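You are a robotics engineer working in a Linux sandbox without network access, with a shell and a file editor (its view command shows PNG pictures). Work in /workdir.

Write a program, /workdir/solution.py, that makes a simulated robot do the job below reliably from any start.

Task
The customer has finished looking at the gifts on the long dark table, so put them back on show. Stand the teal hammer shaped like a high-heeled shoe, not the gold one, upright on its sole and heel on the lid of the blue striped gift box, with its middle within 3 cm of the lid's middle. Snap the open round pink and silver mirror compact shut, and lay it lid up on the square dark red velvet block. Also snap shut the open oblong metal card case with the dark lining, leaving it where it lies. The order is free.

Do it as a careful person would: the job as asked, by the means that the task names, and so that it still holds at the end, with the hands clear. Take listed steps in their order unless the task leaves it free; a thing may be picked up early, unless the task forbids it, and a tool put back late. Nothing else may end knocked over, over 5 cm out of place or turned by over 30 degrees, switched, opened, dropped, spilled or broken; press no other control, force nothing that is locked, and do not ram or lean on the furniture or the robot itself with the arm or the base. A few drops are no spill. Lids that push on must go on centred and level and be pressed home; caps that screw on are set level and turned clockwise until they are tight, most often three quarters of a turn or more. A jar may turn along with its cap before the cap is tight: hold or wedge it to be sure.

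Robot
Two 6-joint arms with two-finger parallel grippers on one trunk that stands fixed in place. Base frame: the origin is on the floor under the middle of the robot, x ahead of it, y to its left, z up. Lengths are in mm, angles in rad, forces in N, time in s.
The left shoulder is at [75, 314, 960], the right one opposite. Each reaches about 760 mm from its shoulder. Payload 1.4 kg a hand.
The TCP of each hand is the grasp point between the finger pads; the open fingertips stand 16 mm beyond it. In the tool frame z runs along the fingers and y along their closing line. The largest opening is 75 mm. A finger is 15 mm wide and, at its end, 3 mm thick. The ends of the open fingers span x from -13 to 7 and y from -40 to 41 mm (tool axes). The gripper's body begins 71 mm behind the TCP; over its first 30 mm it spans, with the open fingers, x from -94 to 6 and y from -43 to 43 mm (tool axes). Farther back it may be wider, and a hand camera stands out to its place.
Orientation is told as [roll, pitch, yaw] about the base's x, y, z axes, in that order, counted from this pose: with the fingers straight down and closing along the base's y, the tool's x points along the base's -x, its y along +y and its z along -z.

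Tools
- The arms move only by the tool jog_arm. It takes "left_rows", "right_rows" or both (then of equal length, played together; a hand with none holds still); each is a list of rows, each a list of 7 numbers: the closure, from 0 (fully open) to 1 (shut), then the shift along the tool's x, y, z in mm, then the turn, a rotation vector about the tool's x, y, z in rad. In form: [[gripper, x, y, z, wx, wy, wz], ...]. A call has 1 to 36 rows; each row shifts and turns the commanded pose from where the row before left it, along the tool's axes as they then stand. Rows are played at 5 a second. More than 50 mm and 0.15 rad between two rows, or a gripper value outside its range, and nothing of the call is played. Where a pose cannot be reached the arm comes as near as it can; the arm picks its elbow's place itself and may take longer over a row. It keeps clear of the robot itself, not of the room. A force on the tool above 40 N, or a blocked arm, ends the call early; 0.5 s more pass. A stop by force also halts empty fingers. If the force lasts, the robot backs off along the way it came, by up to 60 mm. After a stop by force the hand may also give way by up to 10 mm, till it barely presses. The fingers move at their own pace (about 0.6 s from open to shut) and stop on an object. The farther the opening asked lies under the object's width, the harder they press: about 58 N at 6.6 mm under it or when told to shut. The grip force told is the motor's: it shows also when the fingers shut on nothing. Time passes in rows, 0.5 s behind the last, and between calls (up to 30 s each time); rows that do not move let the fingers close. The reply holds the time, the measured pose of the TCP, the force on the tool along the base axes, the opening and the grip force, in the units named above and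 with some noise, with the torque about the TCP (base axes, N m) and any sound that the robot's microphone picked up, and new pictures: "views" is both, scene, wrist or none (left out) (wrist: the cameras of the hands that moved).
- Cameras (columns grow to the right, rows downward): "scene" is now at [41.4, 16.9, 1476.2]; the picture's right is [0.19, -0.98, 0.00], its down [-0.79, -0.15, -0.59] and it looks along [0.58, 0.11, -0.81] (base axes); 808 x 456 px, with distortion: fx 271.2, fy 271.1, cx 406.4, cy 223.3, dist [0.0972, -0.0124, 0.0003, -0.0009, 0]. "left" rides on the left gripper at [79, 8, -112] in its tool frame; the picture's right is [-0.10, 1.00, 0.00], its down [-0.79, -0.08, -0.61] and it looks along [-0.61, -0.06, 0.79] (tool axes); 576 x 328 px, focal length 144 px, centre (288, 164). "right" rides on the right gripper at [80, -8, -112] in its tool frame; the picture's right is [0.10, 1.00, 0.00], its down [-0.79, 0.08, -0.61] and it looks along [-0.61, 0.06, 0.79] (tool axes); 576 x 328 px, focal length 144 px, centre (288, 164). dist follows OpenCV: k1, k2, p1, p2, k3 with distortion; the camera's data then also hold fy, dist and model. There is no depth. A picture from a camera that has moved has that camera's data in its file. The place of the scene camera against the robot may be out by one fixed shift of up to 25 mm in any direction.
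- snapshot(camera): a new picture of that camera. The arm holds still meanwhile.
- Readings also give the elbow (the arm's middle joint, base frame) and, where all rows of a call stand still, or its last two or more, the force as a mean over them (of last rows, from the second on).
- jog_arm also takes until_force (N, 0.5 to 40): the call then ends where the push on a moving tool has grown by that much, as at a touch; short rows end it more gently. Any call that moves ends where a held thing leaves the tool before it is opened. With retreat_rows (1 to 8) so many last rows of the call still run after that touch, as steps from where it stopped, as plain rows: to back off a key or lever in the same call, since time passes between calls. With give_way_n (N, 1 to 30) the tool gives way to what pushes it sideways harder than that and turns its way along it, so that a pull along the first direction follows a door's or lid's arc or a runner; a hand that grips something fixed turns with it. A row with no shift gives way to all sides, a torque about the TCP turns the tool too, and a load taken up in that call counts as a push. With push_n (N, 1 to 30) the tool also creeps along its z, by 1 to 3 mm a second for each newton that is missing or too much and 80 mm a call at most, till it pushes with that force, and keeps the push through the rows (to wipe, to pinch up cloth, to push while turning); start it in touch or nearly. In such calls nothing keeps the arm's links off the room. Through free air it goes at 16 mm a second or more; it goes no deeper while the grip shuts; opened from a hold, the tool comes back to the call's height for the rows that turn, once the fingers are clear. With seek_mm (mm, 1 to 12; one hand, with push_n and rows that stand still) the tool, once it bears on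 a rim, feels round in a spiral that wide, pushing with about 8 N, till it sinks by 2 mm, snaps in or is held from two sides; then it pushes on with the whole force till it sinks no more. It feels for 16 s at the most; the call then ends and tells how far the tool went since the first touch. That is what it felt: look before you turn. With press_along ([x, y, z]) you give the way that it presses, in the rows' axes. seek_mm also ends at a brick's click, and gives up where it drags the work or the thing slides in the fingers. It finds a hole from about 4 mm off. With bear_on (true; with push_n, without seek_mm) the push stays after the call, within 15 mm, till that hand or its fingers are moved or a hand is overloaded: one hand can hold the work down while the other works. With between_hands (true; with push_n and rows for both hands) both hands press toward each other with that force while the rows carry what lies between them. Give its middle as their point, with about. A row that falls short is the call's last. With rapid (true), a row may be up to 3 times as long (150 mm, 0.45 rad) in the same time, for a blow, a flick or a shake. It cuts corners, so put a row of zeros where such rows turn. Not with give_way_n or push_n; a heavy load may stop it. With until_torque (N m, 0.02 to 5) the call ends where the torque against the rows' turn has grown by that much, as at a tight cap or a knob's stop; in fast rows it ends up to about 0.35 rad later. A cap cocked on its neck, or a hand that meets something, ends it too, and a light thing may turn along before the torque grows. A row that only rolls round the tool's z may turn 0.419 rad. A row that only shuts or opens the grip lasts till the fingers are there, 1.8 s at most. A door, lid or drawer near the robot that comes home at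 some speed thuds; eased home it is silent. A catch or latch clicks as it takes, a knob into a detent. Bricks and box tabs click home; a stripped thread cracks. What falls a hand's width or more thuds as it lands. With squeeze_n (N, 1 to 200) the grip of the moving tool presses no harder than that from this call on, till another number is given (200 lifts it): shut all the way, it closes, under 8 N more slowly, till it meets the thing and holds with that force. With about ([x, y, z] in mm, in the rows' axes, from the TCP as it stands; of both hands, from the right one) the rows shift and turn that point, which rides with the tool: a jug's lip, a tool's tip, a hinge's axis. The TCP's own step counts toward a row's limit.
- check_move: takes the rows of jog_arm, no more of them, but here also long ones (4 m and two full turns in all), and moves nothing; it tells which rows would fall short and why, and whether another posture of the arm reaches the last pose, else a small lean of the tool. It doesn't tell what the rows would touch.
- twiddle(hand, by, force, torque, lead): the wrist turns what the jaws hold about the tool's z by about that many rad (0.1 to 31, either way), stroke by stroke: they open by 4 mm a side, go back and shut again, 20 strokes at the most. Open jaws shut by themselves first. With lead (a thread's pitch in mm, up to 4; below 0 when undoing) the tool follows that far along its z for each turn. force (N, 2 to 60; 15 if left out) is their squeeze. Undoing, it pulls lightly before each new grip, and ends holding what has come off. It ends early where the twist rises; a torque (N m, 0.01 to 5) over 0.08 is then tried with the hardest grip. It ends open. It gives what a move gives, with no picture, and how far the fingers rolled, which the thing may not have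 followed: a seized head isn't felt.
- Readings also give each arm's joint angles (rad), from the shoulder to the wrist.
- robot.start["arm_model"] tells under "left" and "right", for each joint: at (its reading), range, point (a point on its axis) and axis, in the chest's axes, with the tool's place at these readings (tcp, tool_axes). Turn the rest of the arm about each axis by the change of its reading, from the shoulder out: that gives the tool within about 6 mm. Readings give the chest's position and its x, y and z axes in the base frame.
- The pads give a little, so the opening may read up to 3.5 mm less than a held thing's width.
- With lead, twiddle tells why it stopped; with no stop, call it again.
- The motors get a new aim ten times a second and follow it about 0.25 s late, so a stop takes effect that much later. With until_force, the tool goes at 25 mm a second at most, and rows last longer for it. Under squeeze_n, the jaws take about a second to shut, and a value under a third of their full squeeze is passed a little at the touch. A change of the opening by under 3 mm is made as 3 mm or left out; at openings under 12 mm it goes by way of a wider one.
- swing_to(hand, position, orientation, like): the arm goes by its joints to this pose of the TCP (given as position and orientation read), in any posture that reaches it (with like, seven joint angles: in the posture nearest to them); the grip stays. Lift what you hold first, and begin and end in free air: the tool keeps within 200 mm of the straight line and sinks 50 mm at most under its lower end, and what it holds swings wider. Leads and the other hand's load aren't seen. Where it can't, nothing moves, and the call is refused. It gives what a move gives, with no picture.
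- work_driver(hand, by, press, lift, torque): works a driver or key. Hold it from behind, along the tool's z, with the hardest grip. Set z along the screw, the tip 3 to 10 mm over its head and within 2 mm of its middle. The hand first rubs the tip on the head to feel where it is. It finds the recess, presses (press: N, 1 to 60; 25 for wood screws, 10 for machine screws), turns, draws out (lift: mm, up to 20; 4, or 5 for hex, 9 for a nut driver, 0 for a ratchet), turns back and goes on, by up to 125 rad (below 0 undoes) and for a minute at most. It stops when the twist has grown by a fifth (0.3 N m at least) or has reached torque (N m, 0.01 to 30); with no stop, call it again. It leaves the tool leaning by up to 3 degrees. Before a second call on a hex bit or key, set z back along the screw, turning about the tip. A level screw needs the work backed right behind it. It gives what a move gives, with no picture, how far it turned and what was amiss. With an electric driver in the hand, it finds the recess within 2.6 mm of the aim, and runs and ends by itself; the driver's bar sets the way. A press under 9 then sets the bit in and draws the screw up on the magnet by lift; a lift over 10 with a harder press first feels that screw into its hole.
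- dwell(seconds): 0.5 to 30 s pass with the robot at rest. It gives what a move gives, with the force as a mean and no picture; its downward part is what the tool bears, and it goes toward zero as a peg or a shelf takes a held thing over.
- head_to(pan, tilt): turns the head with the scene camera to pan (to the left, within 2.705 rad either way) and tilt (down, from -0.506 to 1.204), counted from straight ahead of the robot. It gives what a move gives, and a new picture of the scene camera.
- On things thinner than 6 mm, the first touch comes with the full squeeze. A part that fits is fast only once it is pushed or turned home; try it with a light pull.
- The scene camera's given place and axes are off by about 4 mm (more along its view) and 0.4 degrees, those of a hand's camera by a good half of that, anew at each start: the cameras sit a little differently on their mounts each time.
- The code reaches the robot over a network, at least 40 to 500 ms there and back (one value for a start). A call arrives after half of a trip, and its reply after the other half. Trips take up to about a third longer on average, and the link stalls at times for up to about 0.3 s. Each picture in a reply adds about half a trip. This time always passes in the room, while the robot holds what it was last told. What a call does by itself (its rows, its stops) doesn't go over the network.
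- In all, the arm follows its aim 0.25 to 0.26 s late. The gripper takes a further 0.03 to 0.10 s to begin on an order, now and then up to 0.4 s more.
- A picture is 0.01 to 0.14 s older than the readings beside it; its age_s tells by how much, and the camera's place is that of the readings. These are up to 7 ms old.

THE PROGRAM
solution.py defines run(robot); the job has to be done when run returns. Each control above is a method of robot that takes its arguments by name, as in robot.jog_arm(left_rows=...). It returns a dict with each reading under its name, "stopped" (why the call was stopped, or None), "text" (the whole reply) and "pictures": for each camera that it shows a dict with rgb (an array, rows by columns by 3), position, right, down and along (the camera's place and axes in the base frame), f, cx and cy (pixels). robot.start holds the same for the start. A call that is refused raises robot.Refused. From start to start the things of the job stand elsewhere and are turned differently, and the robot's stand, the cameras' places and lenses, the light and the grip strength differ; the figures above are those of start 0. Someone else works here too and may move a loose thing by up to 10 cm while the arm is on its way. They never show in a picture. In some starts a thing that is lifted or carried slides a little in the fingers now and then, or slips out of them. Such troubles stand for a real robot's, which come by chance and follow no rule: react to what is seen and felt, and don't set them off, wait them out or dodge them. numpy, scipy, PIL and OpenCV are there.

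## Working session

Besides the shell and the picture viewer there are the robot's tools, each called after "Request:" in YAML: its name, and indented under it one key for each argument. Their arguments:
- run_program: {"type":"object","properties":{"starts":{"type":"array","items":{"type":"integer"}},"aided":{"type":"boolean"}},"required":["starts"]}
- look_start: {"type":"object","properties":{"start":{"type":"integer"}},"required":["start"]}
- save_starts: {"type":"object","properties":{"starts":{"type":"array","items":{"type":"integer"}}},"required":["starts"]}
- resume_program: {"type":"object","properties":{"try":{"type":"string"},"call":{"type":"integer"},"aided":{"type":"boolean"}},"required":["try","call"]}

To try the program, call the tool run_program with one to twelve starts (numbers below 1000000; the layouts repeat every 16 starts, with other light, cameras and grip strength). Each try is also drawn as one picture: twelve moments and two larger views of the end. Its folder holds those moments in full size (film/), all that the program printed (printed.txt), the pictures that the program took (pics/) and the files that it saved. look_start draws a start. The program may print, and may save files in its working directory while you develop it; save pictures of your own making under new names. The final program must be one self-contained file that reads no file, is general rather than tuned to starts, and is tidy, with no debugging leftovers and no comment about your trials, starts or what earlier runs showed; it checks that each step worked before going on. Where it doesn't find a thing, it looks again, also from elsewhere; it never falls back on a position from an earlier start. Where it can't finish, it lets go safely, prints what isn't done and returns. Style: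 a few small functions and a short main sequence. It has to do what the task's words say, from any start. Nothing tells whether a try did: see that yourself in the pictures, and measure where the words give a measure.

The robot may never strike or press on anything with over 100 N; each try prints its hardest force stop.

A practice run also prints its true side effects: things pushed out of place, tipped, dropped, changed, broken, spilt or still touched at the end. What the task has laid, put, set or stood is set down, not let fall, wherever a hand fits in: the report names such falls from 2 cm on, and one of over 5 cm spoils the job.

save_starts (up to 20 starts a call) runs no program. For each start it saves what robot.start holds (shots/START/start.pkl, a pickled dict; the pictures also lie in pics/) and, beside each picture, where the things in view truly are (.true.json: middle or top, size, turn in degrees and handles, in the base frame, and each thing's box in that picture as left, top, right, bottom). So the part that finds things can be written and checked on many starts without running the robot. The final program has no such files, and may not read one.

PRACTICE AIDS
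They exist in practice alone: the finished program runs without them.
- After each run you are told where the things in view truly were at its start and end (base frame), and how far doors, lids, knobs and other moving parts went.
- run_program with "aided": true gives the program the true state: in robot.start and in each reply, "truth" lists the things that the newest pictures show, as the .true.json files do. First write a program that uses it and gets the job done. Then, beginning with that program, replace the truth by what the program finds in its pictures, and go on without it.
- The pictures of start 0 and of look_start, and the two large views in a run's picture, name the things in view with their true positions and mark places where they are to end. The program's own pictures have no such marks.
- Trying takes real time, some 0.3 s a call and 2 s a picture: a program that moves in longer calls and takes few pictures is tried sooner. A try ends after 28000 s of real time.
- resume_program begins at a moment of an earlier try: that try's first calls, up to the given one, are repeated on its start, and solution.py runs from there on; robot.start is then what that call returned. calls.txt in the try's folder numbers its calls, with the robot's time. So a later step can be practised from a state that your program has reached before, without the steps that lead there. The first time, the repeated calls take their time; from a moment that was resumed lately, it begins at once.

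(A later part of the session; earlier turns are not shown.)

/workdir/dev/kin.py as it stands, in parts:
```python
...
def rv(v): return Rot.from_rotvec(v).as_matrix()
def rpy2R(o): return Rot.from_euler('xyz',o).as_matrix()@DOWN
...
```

```bash
cd /workdir; cat > dev/mont.py <<'E'
import sys,cv2,numpy as np,glob,os
# mont.py out cols scale [x0,y0,x1,y1|-] files...
out,cols,sc,crop=sys.argv[1],int(sys.argv[2]),float(sys.argv[3]),sys.argv[4]
ims=[]
for f in sys.argv[5:]:
    im=cv2.imread(f)
    if crop!='-':
        x0,y0,x1,y1=map(int,crop.split(','));im=im[y0:y1,x0:x1]
    im=cv2.resize(im,None,fx=sc,fy=sc,interpolation=cv2.INTER_CUBIC if sc>1 else cv2.INTER_AREA)
    cv2.putText(im,f.split('/')[1][:14]+' '+os.path.basename(f)[:-4],(3,12),0,.4,(0,255,255),1)
    ims.append(im)
H=max(i.shape[0] for i in ims);W=max(i.shape[1] for i in ims)
ims=[np.pad(i,((0,H-i.shape[0]),(0,W-i.shape[1]),(0,0))) for i in ims]
while len(ims)%cols: ims.append(np.zeros_like(ims[0]))
cv2.imwrite(out,np.vstack([np.hstack(ims[i:i+cols]) for i in range(0,len(ims),cols)]))
E
ls runs/003_start0/pics/*.png | xargs -n1 basename | tr '\n' ' '; P=runs/003_start0/pics; python3 dev/mont.py v/a.png 2 1.4 - $P/00[4-9]_right.png;  python3 dev/mont.py v/b.png 2 1.4 - $P/01[0-9]_left.png $P/02*_left.png
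```

```text
000_left.png 000_right.png 000_scene.png 004_scene.png 005_right.png 005_scene.png 006_right.png 006_scene.png 007_right.png 008_right.png 009_right.png 010_right.png 015_left.png 015_scene.png 016_left.png 016_scene.png 017_left.png 018_left.png 019_left.png 022_left.png 022_scene.png 023_left.png 024_left.png 
```

View /workdir/v/a.png

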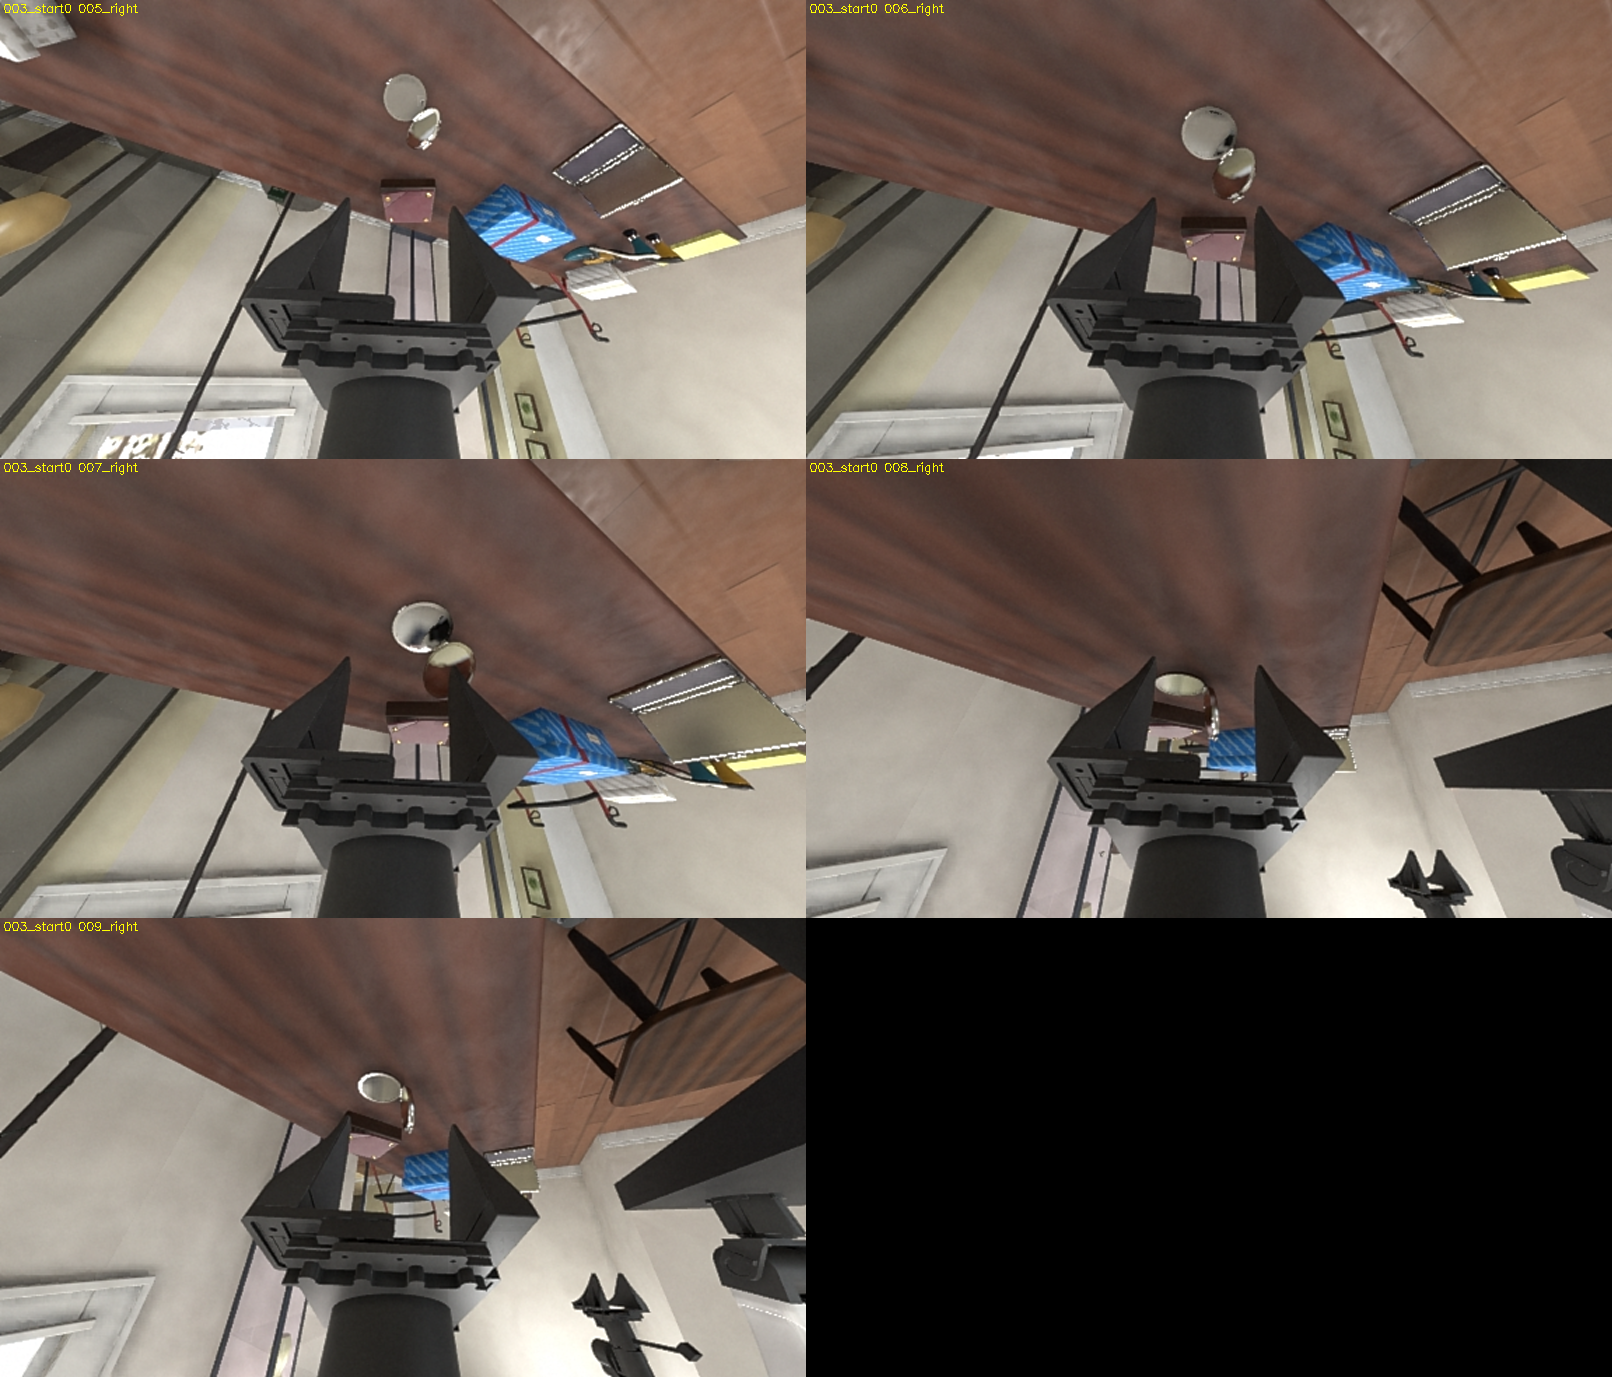

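View /workdir/v/b.png

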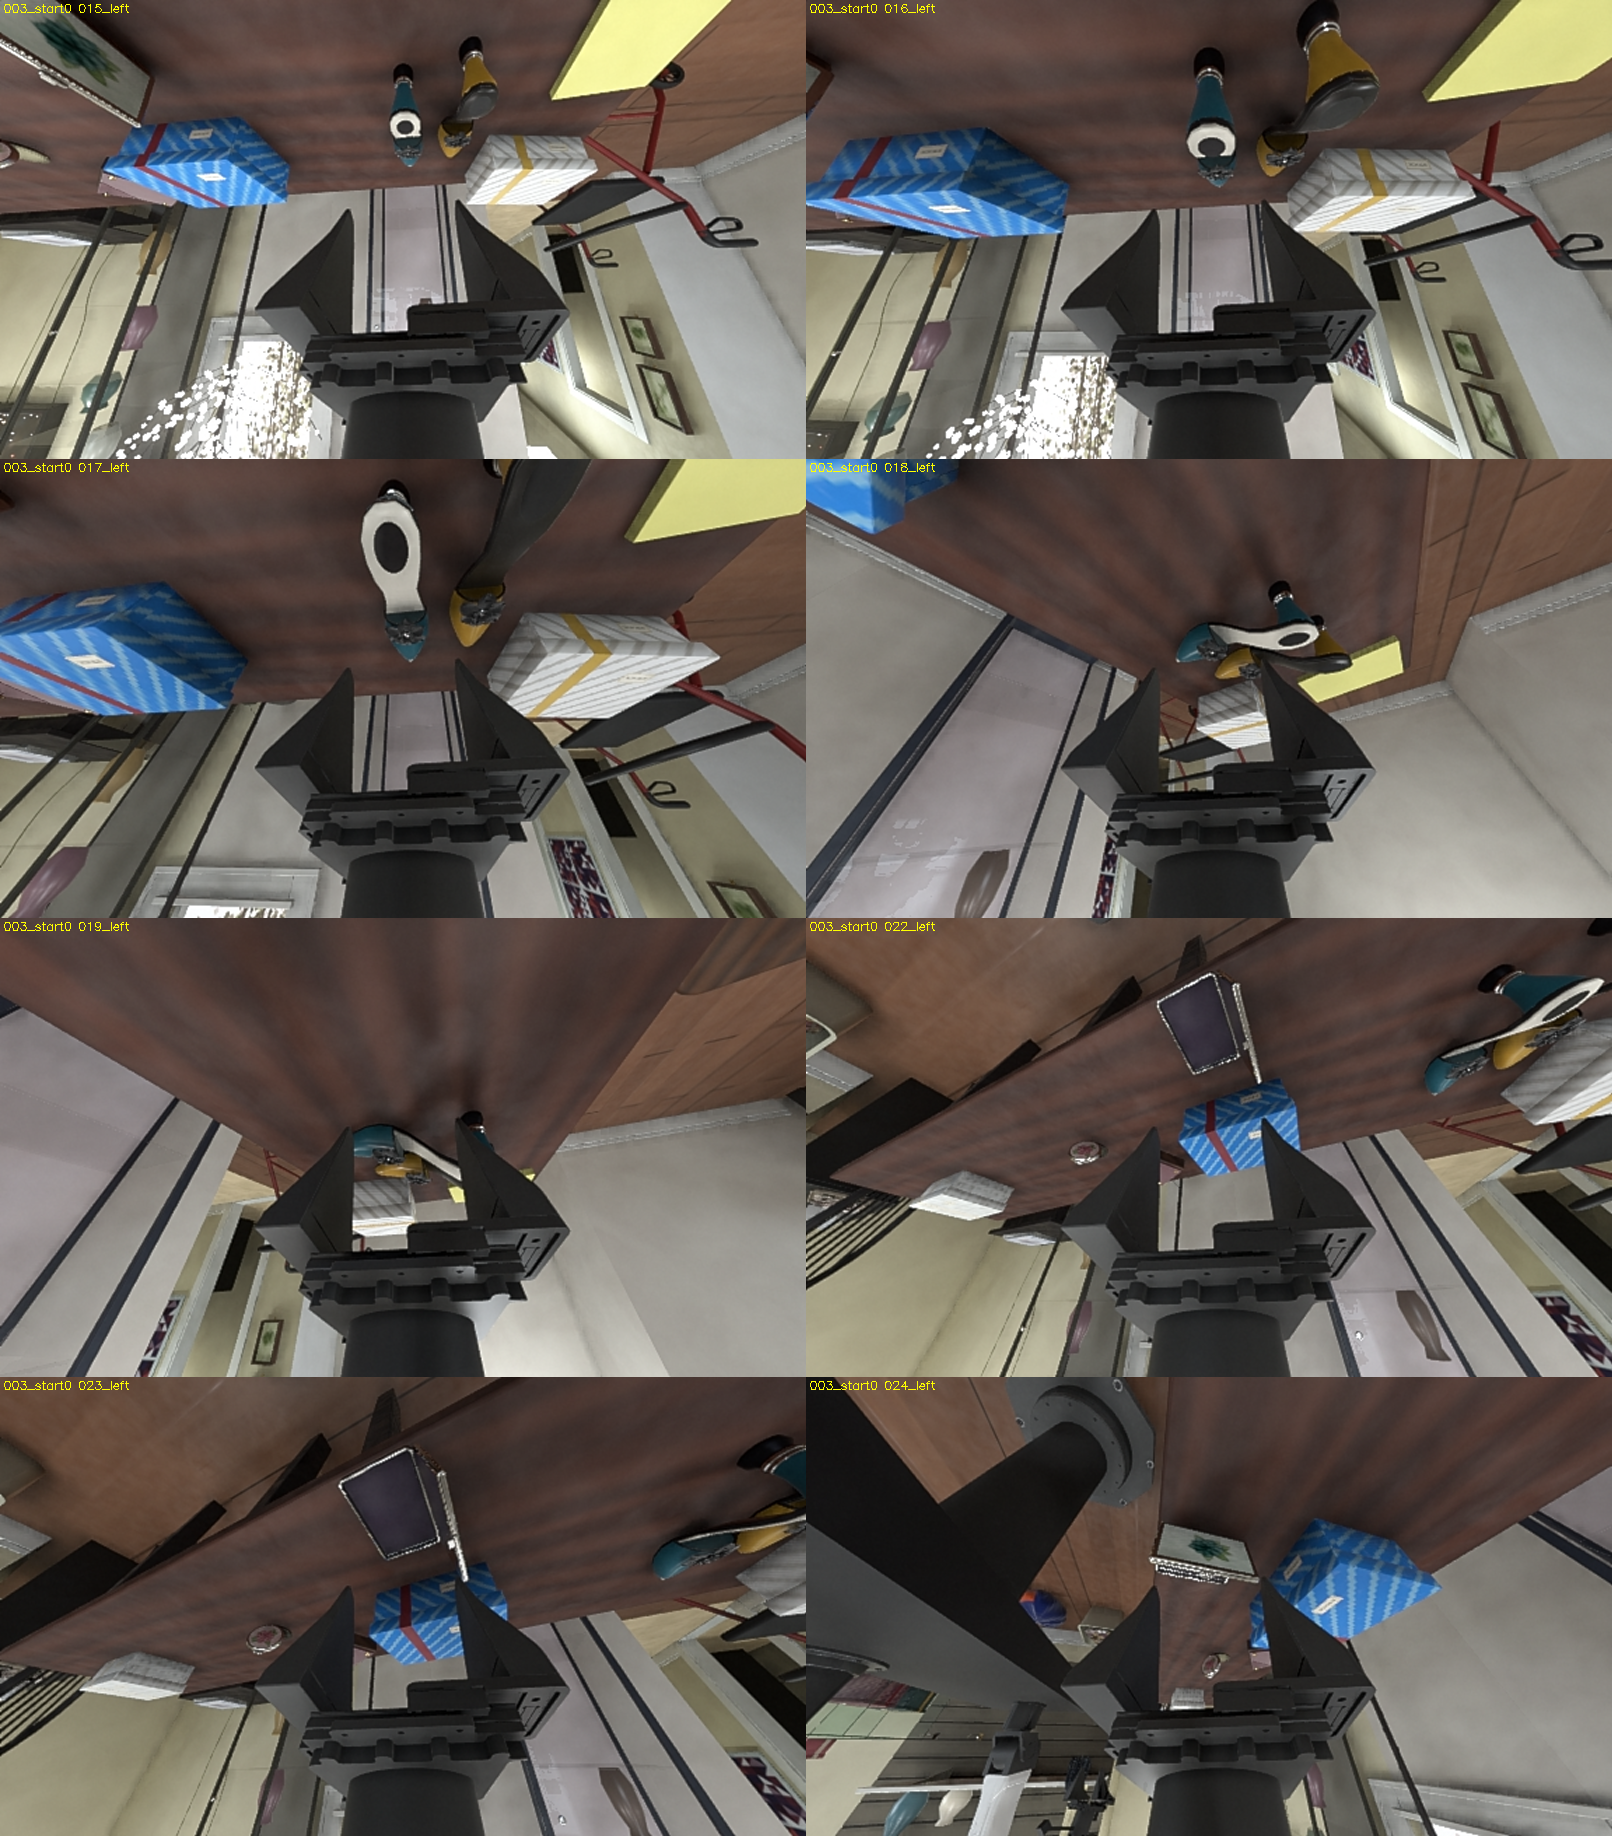

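```bash
cd /workdir; python3 -c "
import pickle
L=pickle.load(open('runs/003_start0/log.pkl','rb'))
for i,(n,k,o) in enumerate(L):
    print(i,n,o['time'],o['right_position'],list(o.get('pictures',{})),[(t['centre'],t['yaw']) for t in o.get('truth',[]) if t['name']=='mirror compact'])
"; P=runs/003_start0/pics; python3 dev/mont.py v/a.png 2 3.5 190,60,420,210 $P/018_left.png $P/019_left.png $P/010_right.png $P/022_left.png;  python3 dev/mont.py v/b.png 1 3 150,150,680,320 $P/004_scene.png $P/015_scene.png
```

```text
0 start 0.0 [268.6, -52.9, 996.2] ['scene', 'right', 'left'] [([442.0, -105.0, 763.0], -19.0)]
1 jog_arm 2.5 [268.6, -52.9, 996.1] [] [([442.0, -105.0, 763.0], -19.0)]
2 jog_arm 8.1 [199.7, -580.3, 1019.3] [] [([442.0, -105.0, 763.0], -19.0)]
3 head_to 9.4 [199.6, -580.3, 1019.4] ['scene'] [([442.0, -105.0, 763.0], -19.0)]
4 jog_arm 14.3 [439.6, -105.1, 965.2] ['scene', 'right'] [([442.0, -105.0, 763.0], -19.0)]
5 jog_arm 15.9 [443.5, -103.7, 870.2] ['scene', 'right'] [([442.0, -105.0, 763.0], -19.0)]
6 jog_arm 17.3 [443.5, -123.7, 829.7] ['right'] [([442.0, -105.0, 763.0], -19.0)]
7 jog_arm 19.2 [441.0, -155.2, 799.0] ['right'] [([505.0, -103.0, 763.0], 54.0)]
8 jog_arm 20.5 [441.2, -155.4, 877.8] ['right'] [([505.0, -103.0, 763.0], 54.0)]
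9 jog_arm 22.4 [582.5, -37.9, 876.6] ['right'] [([505.0, -103.0, 763.0], 54.0)]
10 jog_arm 25.3 [353.3, -298.0, 999.4] [] [([505.0, -103.0, 763.0], 54.0)]
11 jog_arm 28.8 [199.5, -579.5, 1020.8] [] [([505.0, -103.0, 763.0], 54.0)]
12 jog_arm 31.5 [199.4, -579.6, 1020.8] ['scene', 'left'] [([505.0, -103.0, 763.0], 54.0)]
13 jog_arm 33.1 [199.4, -579.7, 1020.9] ['scene', 'left'] [([505.0, -103.0, 763.0], 54.0)]
14 jog_arm 34.8 [199.4, -579.7, 1020.9] ['left'] [([505.0, -103.0, 763.0], 54.0)]
15 jog_arm 37.2 [199.3, -579.8, 1020.9] ['left'] [([505.0, -103.0, 763.0], 54.0)]
16 jog_arm 38.9 [199.3, -579.9, 1020.9] ['left'] [([505.0, -103.0, 763.0], 54.0)]
17 jog_arm 40.6 [199.3, -579.9, 1021.0] [] [([505.0, -103.0, 763.0], 54.0)]
18 jog_arm 44.4 [199.3, -579.9, 1021.0] ['scene', 'left'] [([505.0, -103.0, 763.0], 54.0)]
19 jog_arm 45.8 [199.2, -580.0, 1021.0] ['left'] [([505.0, -103.0, 763.0], 54.0)]
20 jog_arm 48.0 [199.3, -580.0, 1021.0] ['left'] [([505.0, -103.0, 763.0], 54.0)]
```

View /workdir/v/a.png

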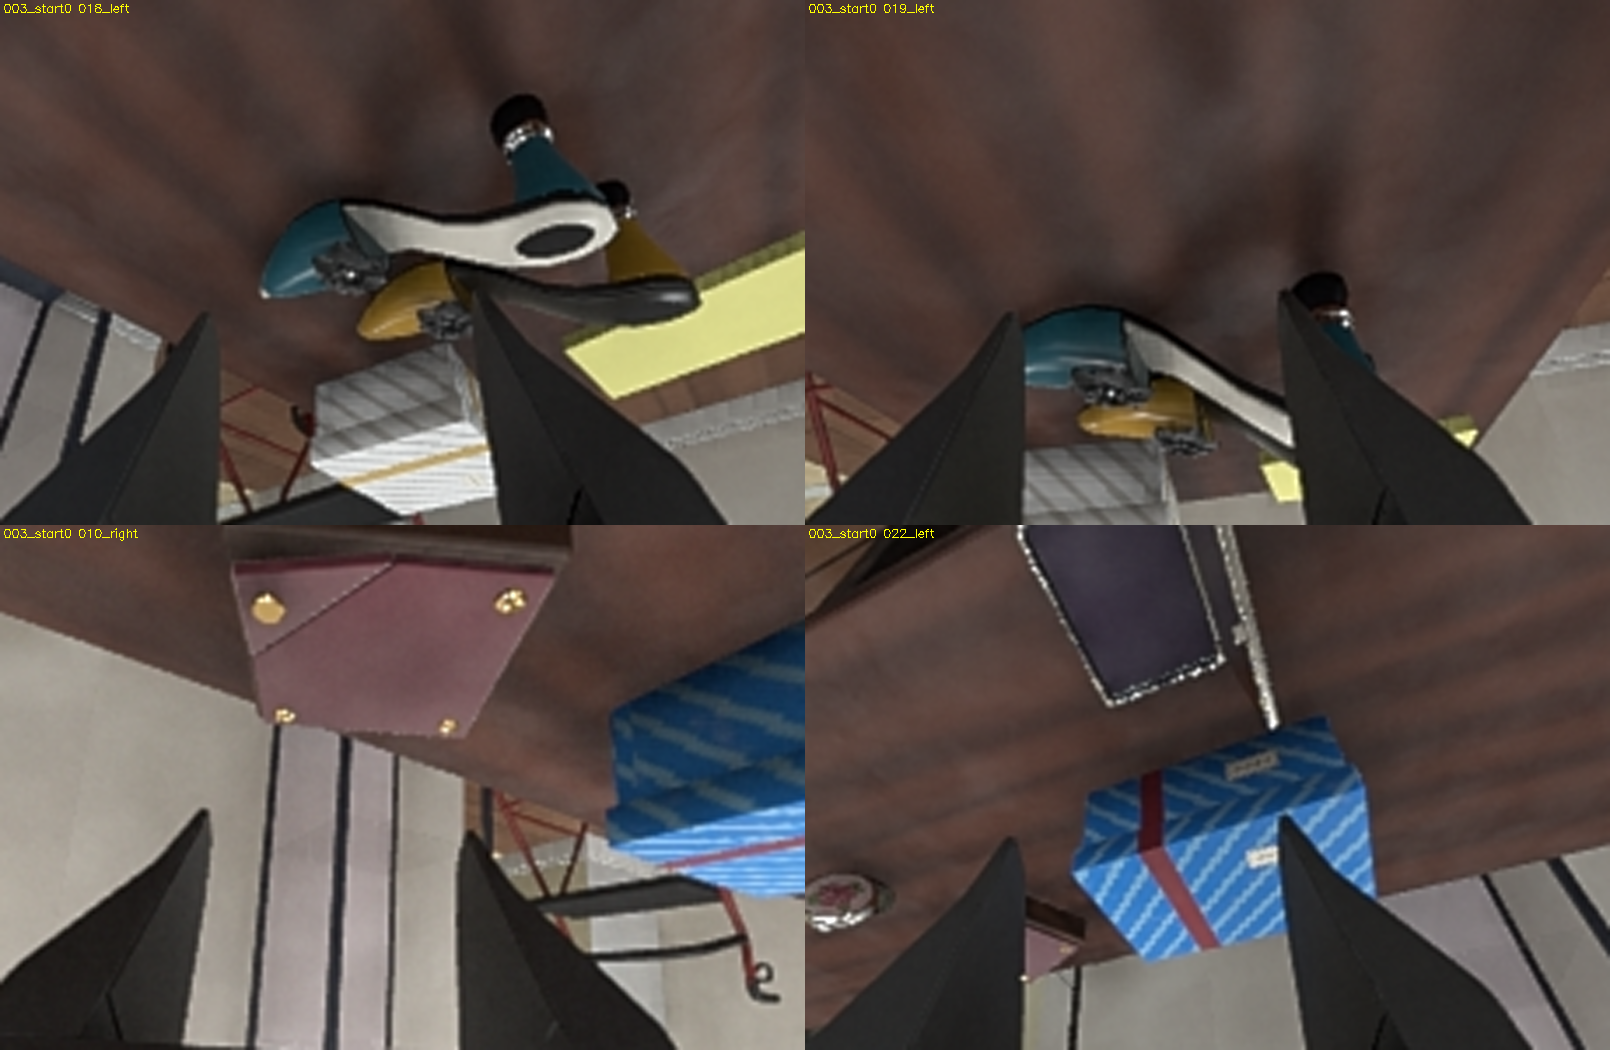

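View /workdir/v/b.png

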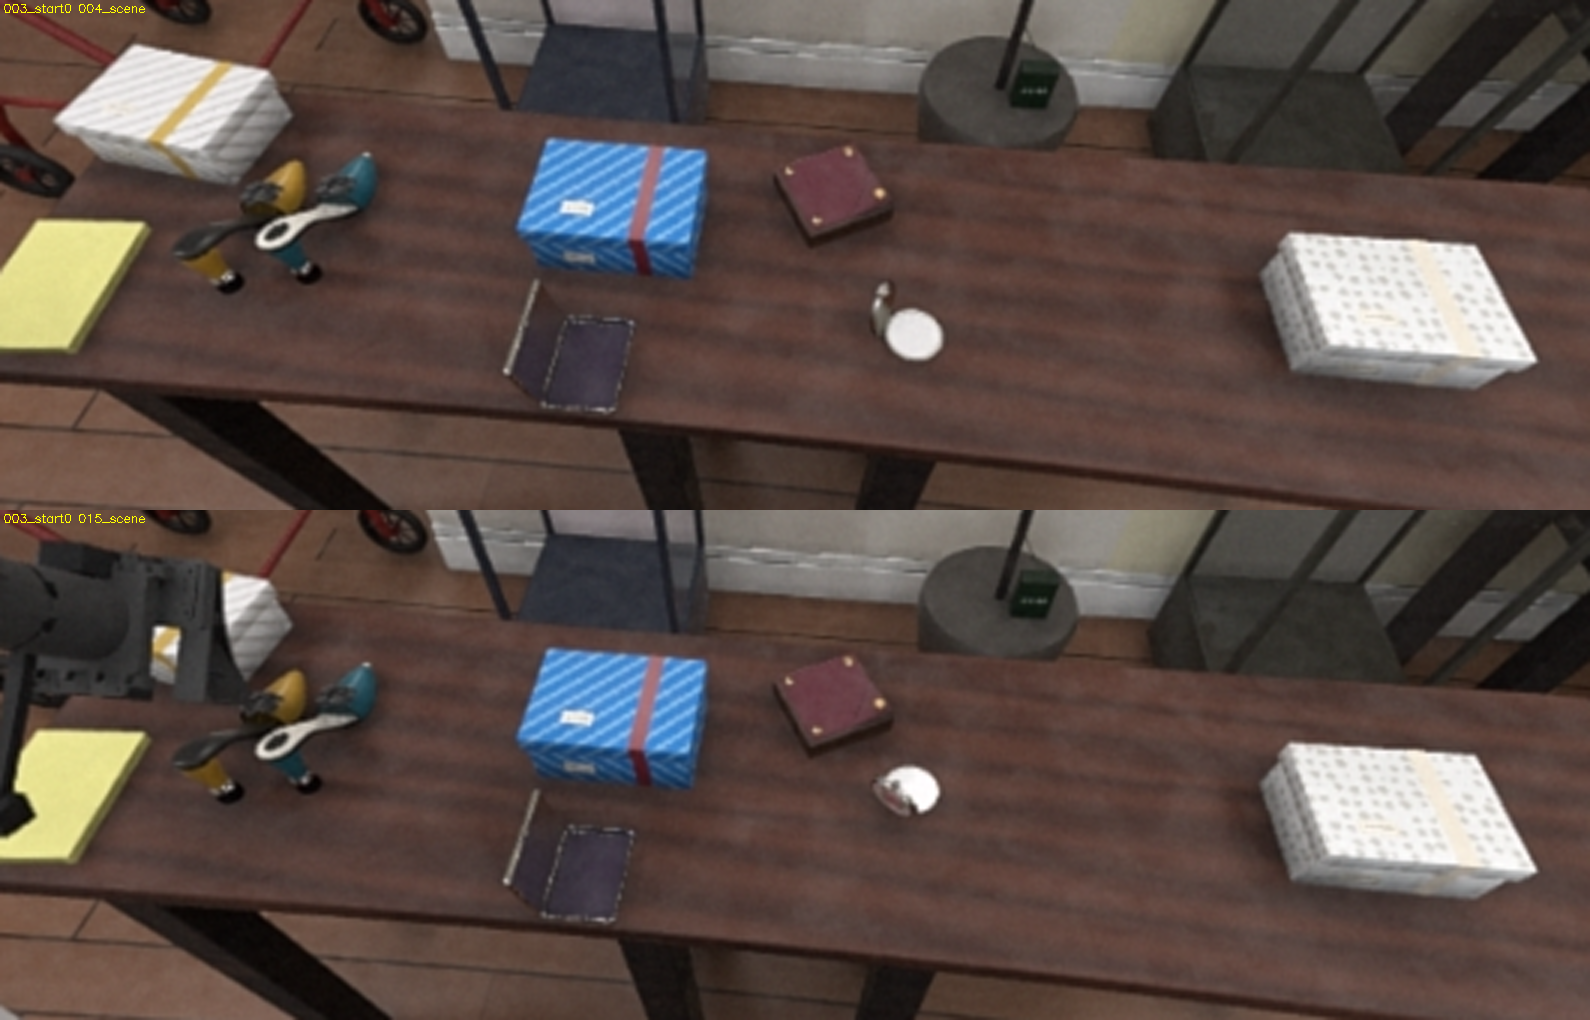

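```bash
cd /workdir/dev && cat > cam.py <<'E'
import numpy as np,cv2
from kin import *
class Cam:
    def __init__(s,p):
        s.img=p['rgb'];s.pos=np.array(p['position'],float)
        s.R=Rot.from_matrix(np.array([p['right'],p['down'],p['along']],float).T).as_matrix()
        s.f=np.array([p['f'],p.get('fy',p['f'])]);s.c=np.array([p['cx'],p['cy']]);s.d=np.array(p.get('dist',[0]*5),float)
    def proj(s,P):
        X=(np.asarray(P,float)-s.pos)@s.R
        z=np.maximum(X[...,2],1e-3);x=X[...,0]/z;y=X[...,1]/z
        r2=np.minimum(x*x+y*y,5);k1,k2,p1,p2,k3=s.d
        g=1+r2*(k1+r2*(k2+r2*k3))
        return np.stack([x*g+2*p1*x*y+p2*(r2+2*x*x),y*g+p1*(r2+2*y*y)+2*p2*x*y],-1)*s.f+s.c-.5
    def depth(s,P): return (np.asarray(P,float)-s.pos)@s.R[:,2]
def box_edges(c,size,yaw):
    S=np.array([[i,j,k] for i in(-1,1) for j in(-1,1) for k in(-1,1)])
    P=(S*np.array(size)/2)@rv([0,0,np.radians(yaw)]).T+c
    return [(P[i],P[j]) for i in range(8) for j in range(i) if abs(S[i]-S[j]).sum()==2]
def draw(im,cam,P,sc,col=(0,255,0)):
    P=np.asarray(P);ok=cam.depth(P)>20
    u=(cam.proj(P)+.5)*sc-.5
    for i in range(len(P)-1):
        if ok[i] and ok[i+1] and abs(u[i:i+2]).max()<1e4: cv2.line(im,tuple(np.int32(u[i]*8).tolist()),tuple(np.int32(u[i+1]*8).tolist()),col,1,cv2.LINE_AA,3)
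def overlay(cam,truth,sc=1.5):
    im=cv2.resize(cam.img[...,::-1].copy(),None,fx=sc,fy=sc,interpolation=cv2.INTER_CUBIC)
    for t in truth:
        if 'size' in t:
            for a,b in box_edges(t['centre'],t['size'],t['yaw']): draw(im,cam,np.linspace(a,b,6),sc)
    return im
E
cat > ov.py <<'E'
import pickle,sys
from cam import *
L=pickle.load(open('../runs/003_start0/log.pkl','rb'))
ims=[]
for i,c in[(4,'right'),(9,'right'),(12,'left'),(18,'left')]:
    ims.append(overlay(Cam(L[i][2]['pictures'][c]),L[0][2]['truth'],1.4))
sc=overlay(Cam(L[3][2]['pictures']['scene']),L[3][2]['truth'],3)[450:950,450:450+ims[0].shape[1]*2]
cv2.imwrite('../v/a.png',np.vstack([np.hstack(ims[:2]),np.hstack(ims[2:]),sc]))
E
python3 ov.py
```

```text
(no output)
```

View /workdir/v/a.png

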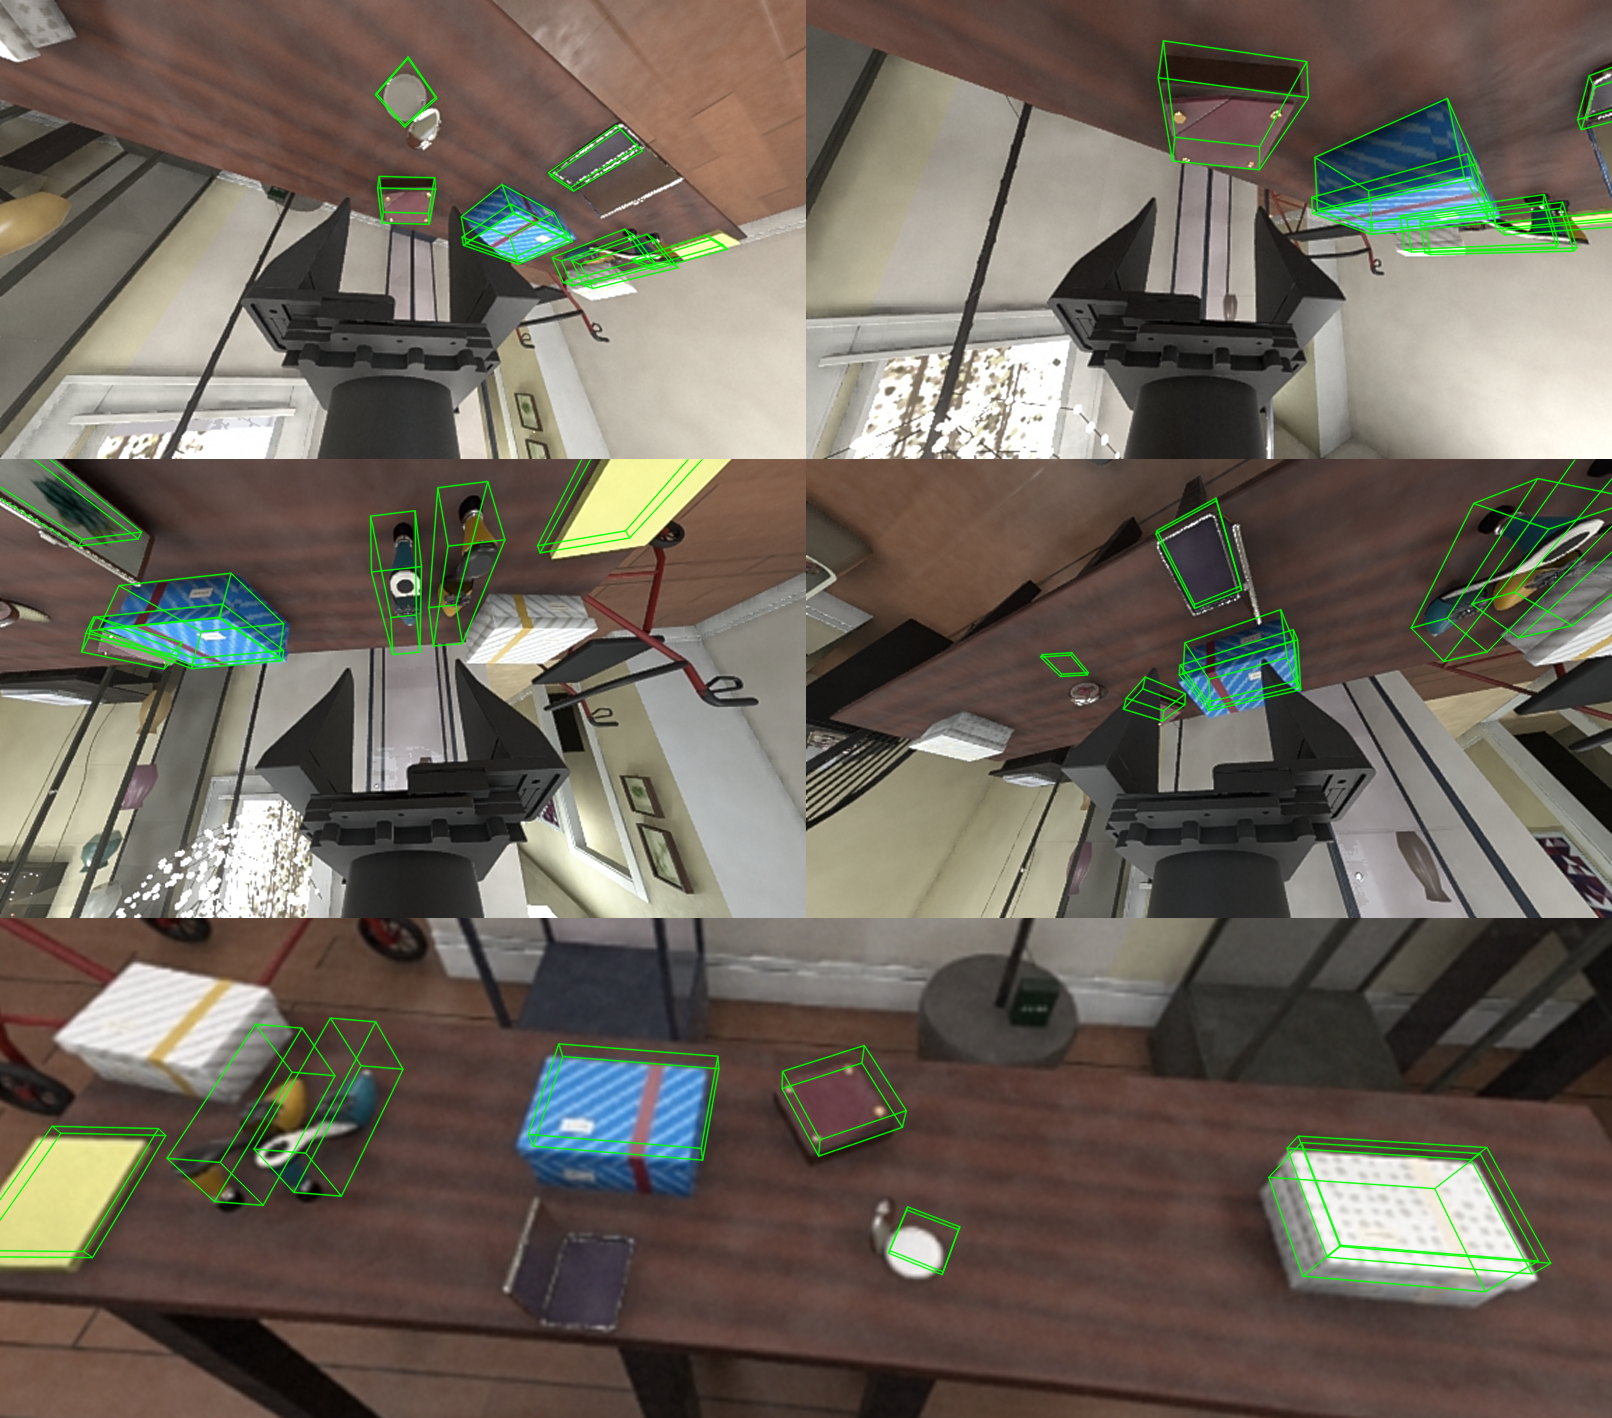

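```bash
cd /workdir/dev && cat >> cam.py <<'E'
def rays(s,uv):
    uv=np.asarray(uv,float).reshape(-1,1,2)+.5
    K=np.array([[s.f[0],0,s.c[0]],[0,s.f[1],s.c[1]],[0,0,1]])
    x=cv2.undistortPoints(uv,K,s.d).reshape(-1,2)
    d=np.c_[x,np.ones(len(x))]@s.R.T
    return d/np.linalg.norm(d,axis=1)[:,None]
Cam.rays=rays
def segs(cam,hand=True):
    g=cv2.cvtColor(cam.img,cv2.COLOR_RGB2GRAY)
    g=(255*(g/255.)**.6).astype(np.uint8)
    S=cv2.createLineSegmentDetector().detect(g)[0].reshape(-1,4)
    n=np.hypot(*(S[:,:2]-S[:,2:]).T)
    m=(S[:,:2]+S[:,2:])/2
    keep=n>14
    if hand:
        keep&=~((abs(m[:,0]-288)<125)&(m[:,1]>195)&(m[:,1]<280))&~((abs(m[:,0]-288)<65)&(m[:,1]>=280))&~((abs(m[:,0]-288)>25)&(abs(m[:,0]-288)<50+(m[:,1]-140)*1.1)&(m[:,1]>138)&(m[:,1]<=195))
    return S[keep],n[keep]
def manhattan(cam,yaw=0,hand=True,dbg=False):
    S,n=segs(cam,hand)
    a,b=cam.rays(S[:,:2]),cam.rays(S[:,2:])
    N=np.cross(a,b);l=np.linalg.norm(N,axis=1);N/=l[:,None]
    A=rv([0,0,yaw])
    sig=np.hypot(.002,.35/cam.f[0]/l*(14/n)**.5)
    g=np.radians(np.arange(-8,8.1,1.));G=np.stack(np.meshgrid(g,g,g),-1).reshape(-1,3)
    Rs=Rot.from_rotvec(G).as_matrix()
    e=np.abs(np.einsum('gij,nj->gni',A.T@Rs,N)).min(2)
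    sc=(np.exp(-.5*e**2/(sig**2+.01**2))*n).sum(1)
    E=Rs[sc.argmax()]
    for it,fl in enumerate([.01,.006,.003,0,0,0]):
        M=N@E.T;d=M@A;k=abs(d).argmin(1);r=d[np.arange(len(d)),k];s2=sig**2+fl**2
        w=1/s2/(1+r*r/s2/2)**2
        J=np.cross(M,A.T[k]);H=(J*w[:,None]).T@J+np.eye(3)/.1**2
        E=rv(-np.linalg.solve(H,(J*w[:,None]).T@r))@E
    if dbg: return E,np.linalg.inv(H),S,k,abs(r)<2.5*sig
    return E,np.linalg.inv(H)
E
cat > vp.py <<'E'
import pickle,sys
from cam import *
L=pickle.load(open('../runs/003_start0/log.pkl','rb'))
ims=[]
for i,(n,k,o) in enumerate(L):
    for c,p in o.get('pictures',{}).items():
        cam=Cam(p);E,C,S,k,ok=manhattan(cam,0,c!='scene',True)
        w=Rot.from_matrix(E).as_rotvec()
        Rt=rpy2R(o[c+'_orientation']) if c!='scene' else np.eye(3)
        print(i,c,np.degrees(w).round(2),'tool',np.degrees(Rt.T@w).round(2),'sd',np.degrees(np.sqrt(np.diag(C))).round(2),ok.sum(),len(ok),o.get(c+'_joint angles'))
        if (i,c) in[(4,'right'),(9,'right'),(12,'left'),(18,'left')]:
            cam.R=E@cam.R;im=overlay(cam,L[0][2]['truth'],1.4)
            for s,kk,o_ in zip(S*1.4,k,ok): cv2.line(im,(int(s[0]),int(s[1])),(int(s[2]),int(s[3])),[(0,0,255),(0,255,255),(255,0,0)][kk] if o_ else (255,0,255),1)
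            ims.append(im)
cv2.imwrite('../v/a.png',np.vstack([np.hstack(ims[:2]),np.hstack(ims[2:])]))
E
python3 vp.py
```

```text
0 scene [-0.02  0.06  0.07] tool [-0.02  0.06  0.07] sd [0.04 0.06 0.04] 185 367 None
0 right [-0.44 -0.42 -1.83] tool [ 0.45 -0.42  1.82] sd [0.09 0.09 0.05] 153 194 [0.777, 0.312, 0.0, 1.396, 1.426, 1.576, 0.775]
0 left [-2.49  0.02 -0.26] tool [2.49 0.03 0.26] sd [0.11 0.09 0.07] 146 185 [-0.747, 0.077, 0.0, 1.552, 1.508, 1.581, -0.745]
3 scene [-0.02  0.09  0.05] tool [-0.02  0.09  0.05] sd [0.04 0.06 0.04] 204 355 None
4 scene [0.01 0.08 0.03] tool [0.01 0.08 0.03] sd [0.04 0.06 0.04] 184 376 None
4 right [ 0.06  0.28 -1.54] tool [0.29 0.23 1.52] sd [0.07 0.11 0.13] 73 102 [0.475, 0.499, 0.0, 1.248, 1.096, 1.59, 0.07]
5 scene [-0.01  0.08  0.03] tool [-0.01  0.08  0.03] sd [0.04 0.06 0.04] 192 378 None
5 right [ 0.09  0.26 -1.67] tool [0.34 0.2  1.65] sd [0.07 0.12 0.11] 73 92 [0.473, 0.55, 0.0, 1.552, 0.73, 1.59, 0.07]
6 right [ 0.05  0.25 -1.66] tool [0.37 0.22 1.62] sd [0.07 0.12 0.1 ] 69 87 [0.435, 0.576, 0.0, 1.684, 0.574, 1.587, 0.035]
7 right [-0.08  0.94 -1.72] tool [0.15 0.57 1.87] sd [0.09 0.15 0.17] 45 77 [0.302, 0.517, 0.0, 1.953, 0.288, 1.264, -0.635]
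8 right [-0.03  0.98 -1.63] tool [0.05 0.56 1.82] sd [0.08 0.18 0.12] 71 106 [0.3, 0.367, 0.0, 1.822, 0.565, 1.264, -0.637]
9 right [ 0.64  0.57 -1.65] tool [0.44 0.19 1.8 ] sd [0.09 0.14 0.29] 73 125 [0.459, 0.829, 0.0, 1.185, 0.421, 1.541, -0.031]
12 scene [-0.    0.07  0.06] tool [-0.    0.07  0.06] sd [0.04 0.06 0.04] 187 356 None
12 left [-1.84  0.97 -0.46] tool [ 1.78  0.98 -0.66] sd [0.06 0.06 0.21] 125 178 [-0.59, 0.223, 0.0, 1.744, 0.649, 1.258, -0.496]
13 scene [0.01 0.06 0.05] tool [0.01 0.06 0.05] sd [0.04 0.06 0.04] 195 357 None
13 left [-1.71  1.21 -0.46] tool [ 1.67  1.21 -0.58] sd [0.07 0.07 0.33] 113 188 [-0.51, 0.469, 0.0, 1.705, 0.428, 1.288, -0.433]
14 left [-1.88  1.15 -0.67] tool [2.   1.14 0.06] sd [0.08 0.08 0.28] 113 221 [-0.422, 0.876, 0.0, 0.99, 0.988, 1.447, -0.41]
15 left [-1.74  1.69 -0.6 ] tool [-0.22  2.37  0.76] sd [0.07 0.17 0.12] 56 83 [-0.278, 0.684, 0.0, 1.262, 0.911, 1.826, 0.684]
16 left [-1.69  1.74 -0.57] tool [-1.1   1.97  1.06] sd [0.09 0.18 0.2 ] 34 49 [-0.244, 0.791, 0.0, 1.337, 0.836, 1.929, 1.122]
18 scene [-0.02  0.07  0.05] tool [-0.02  0.07  0.05] sd [0.04 0.06 0.04] 183 322 None
18 left [ 0.11  1.9  -0.44] tool [0.55 1.85 0.31] sd [0.08 0.11 0.11] 128 195 [0.293, 0.15, 0.0, 1.801, 0.902, 1.574, -0.002]
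19 left [ 0.06  1.94 -0.41] tool [0.6  1.87 0.25] sd [0.08 0.13 0.08] 124 180 [0.295, 0.204, 0.0, 2.004, 0.627, 1.574, 0.0]
20 left [-0.54  1.82 -0.57] tool [ 1.98  0.16 -0.01] sd [0.07 0.09 0.14] 109 152 [0.106, 0.208, 0.0, 2.002, 0.787, 1.311, -1.075]
```

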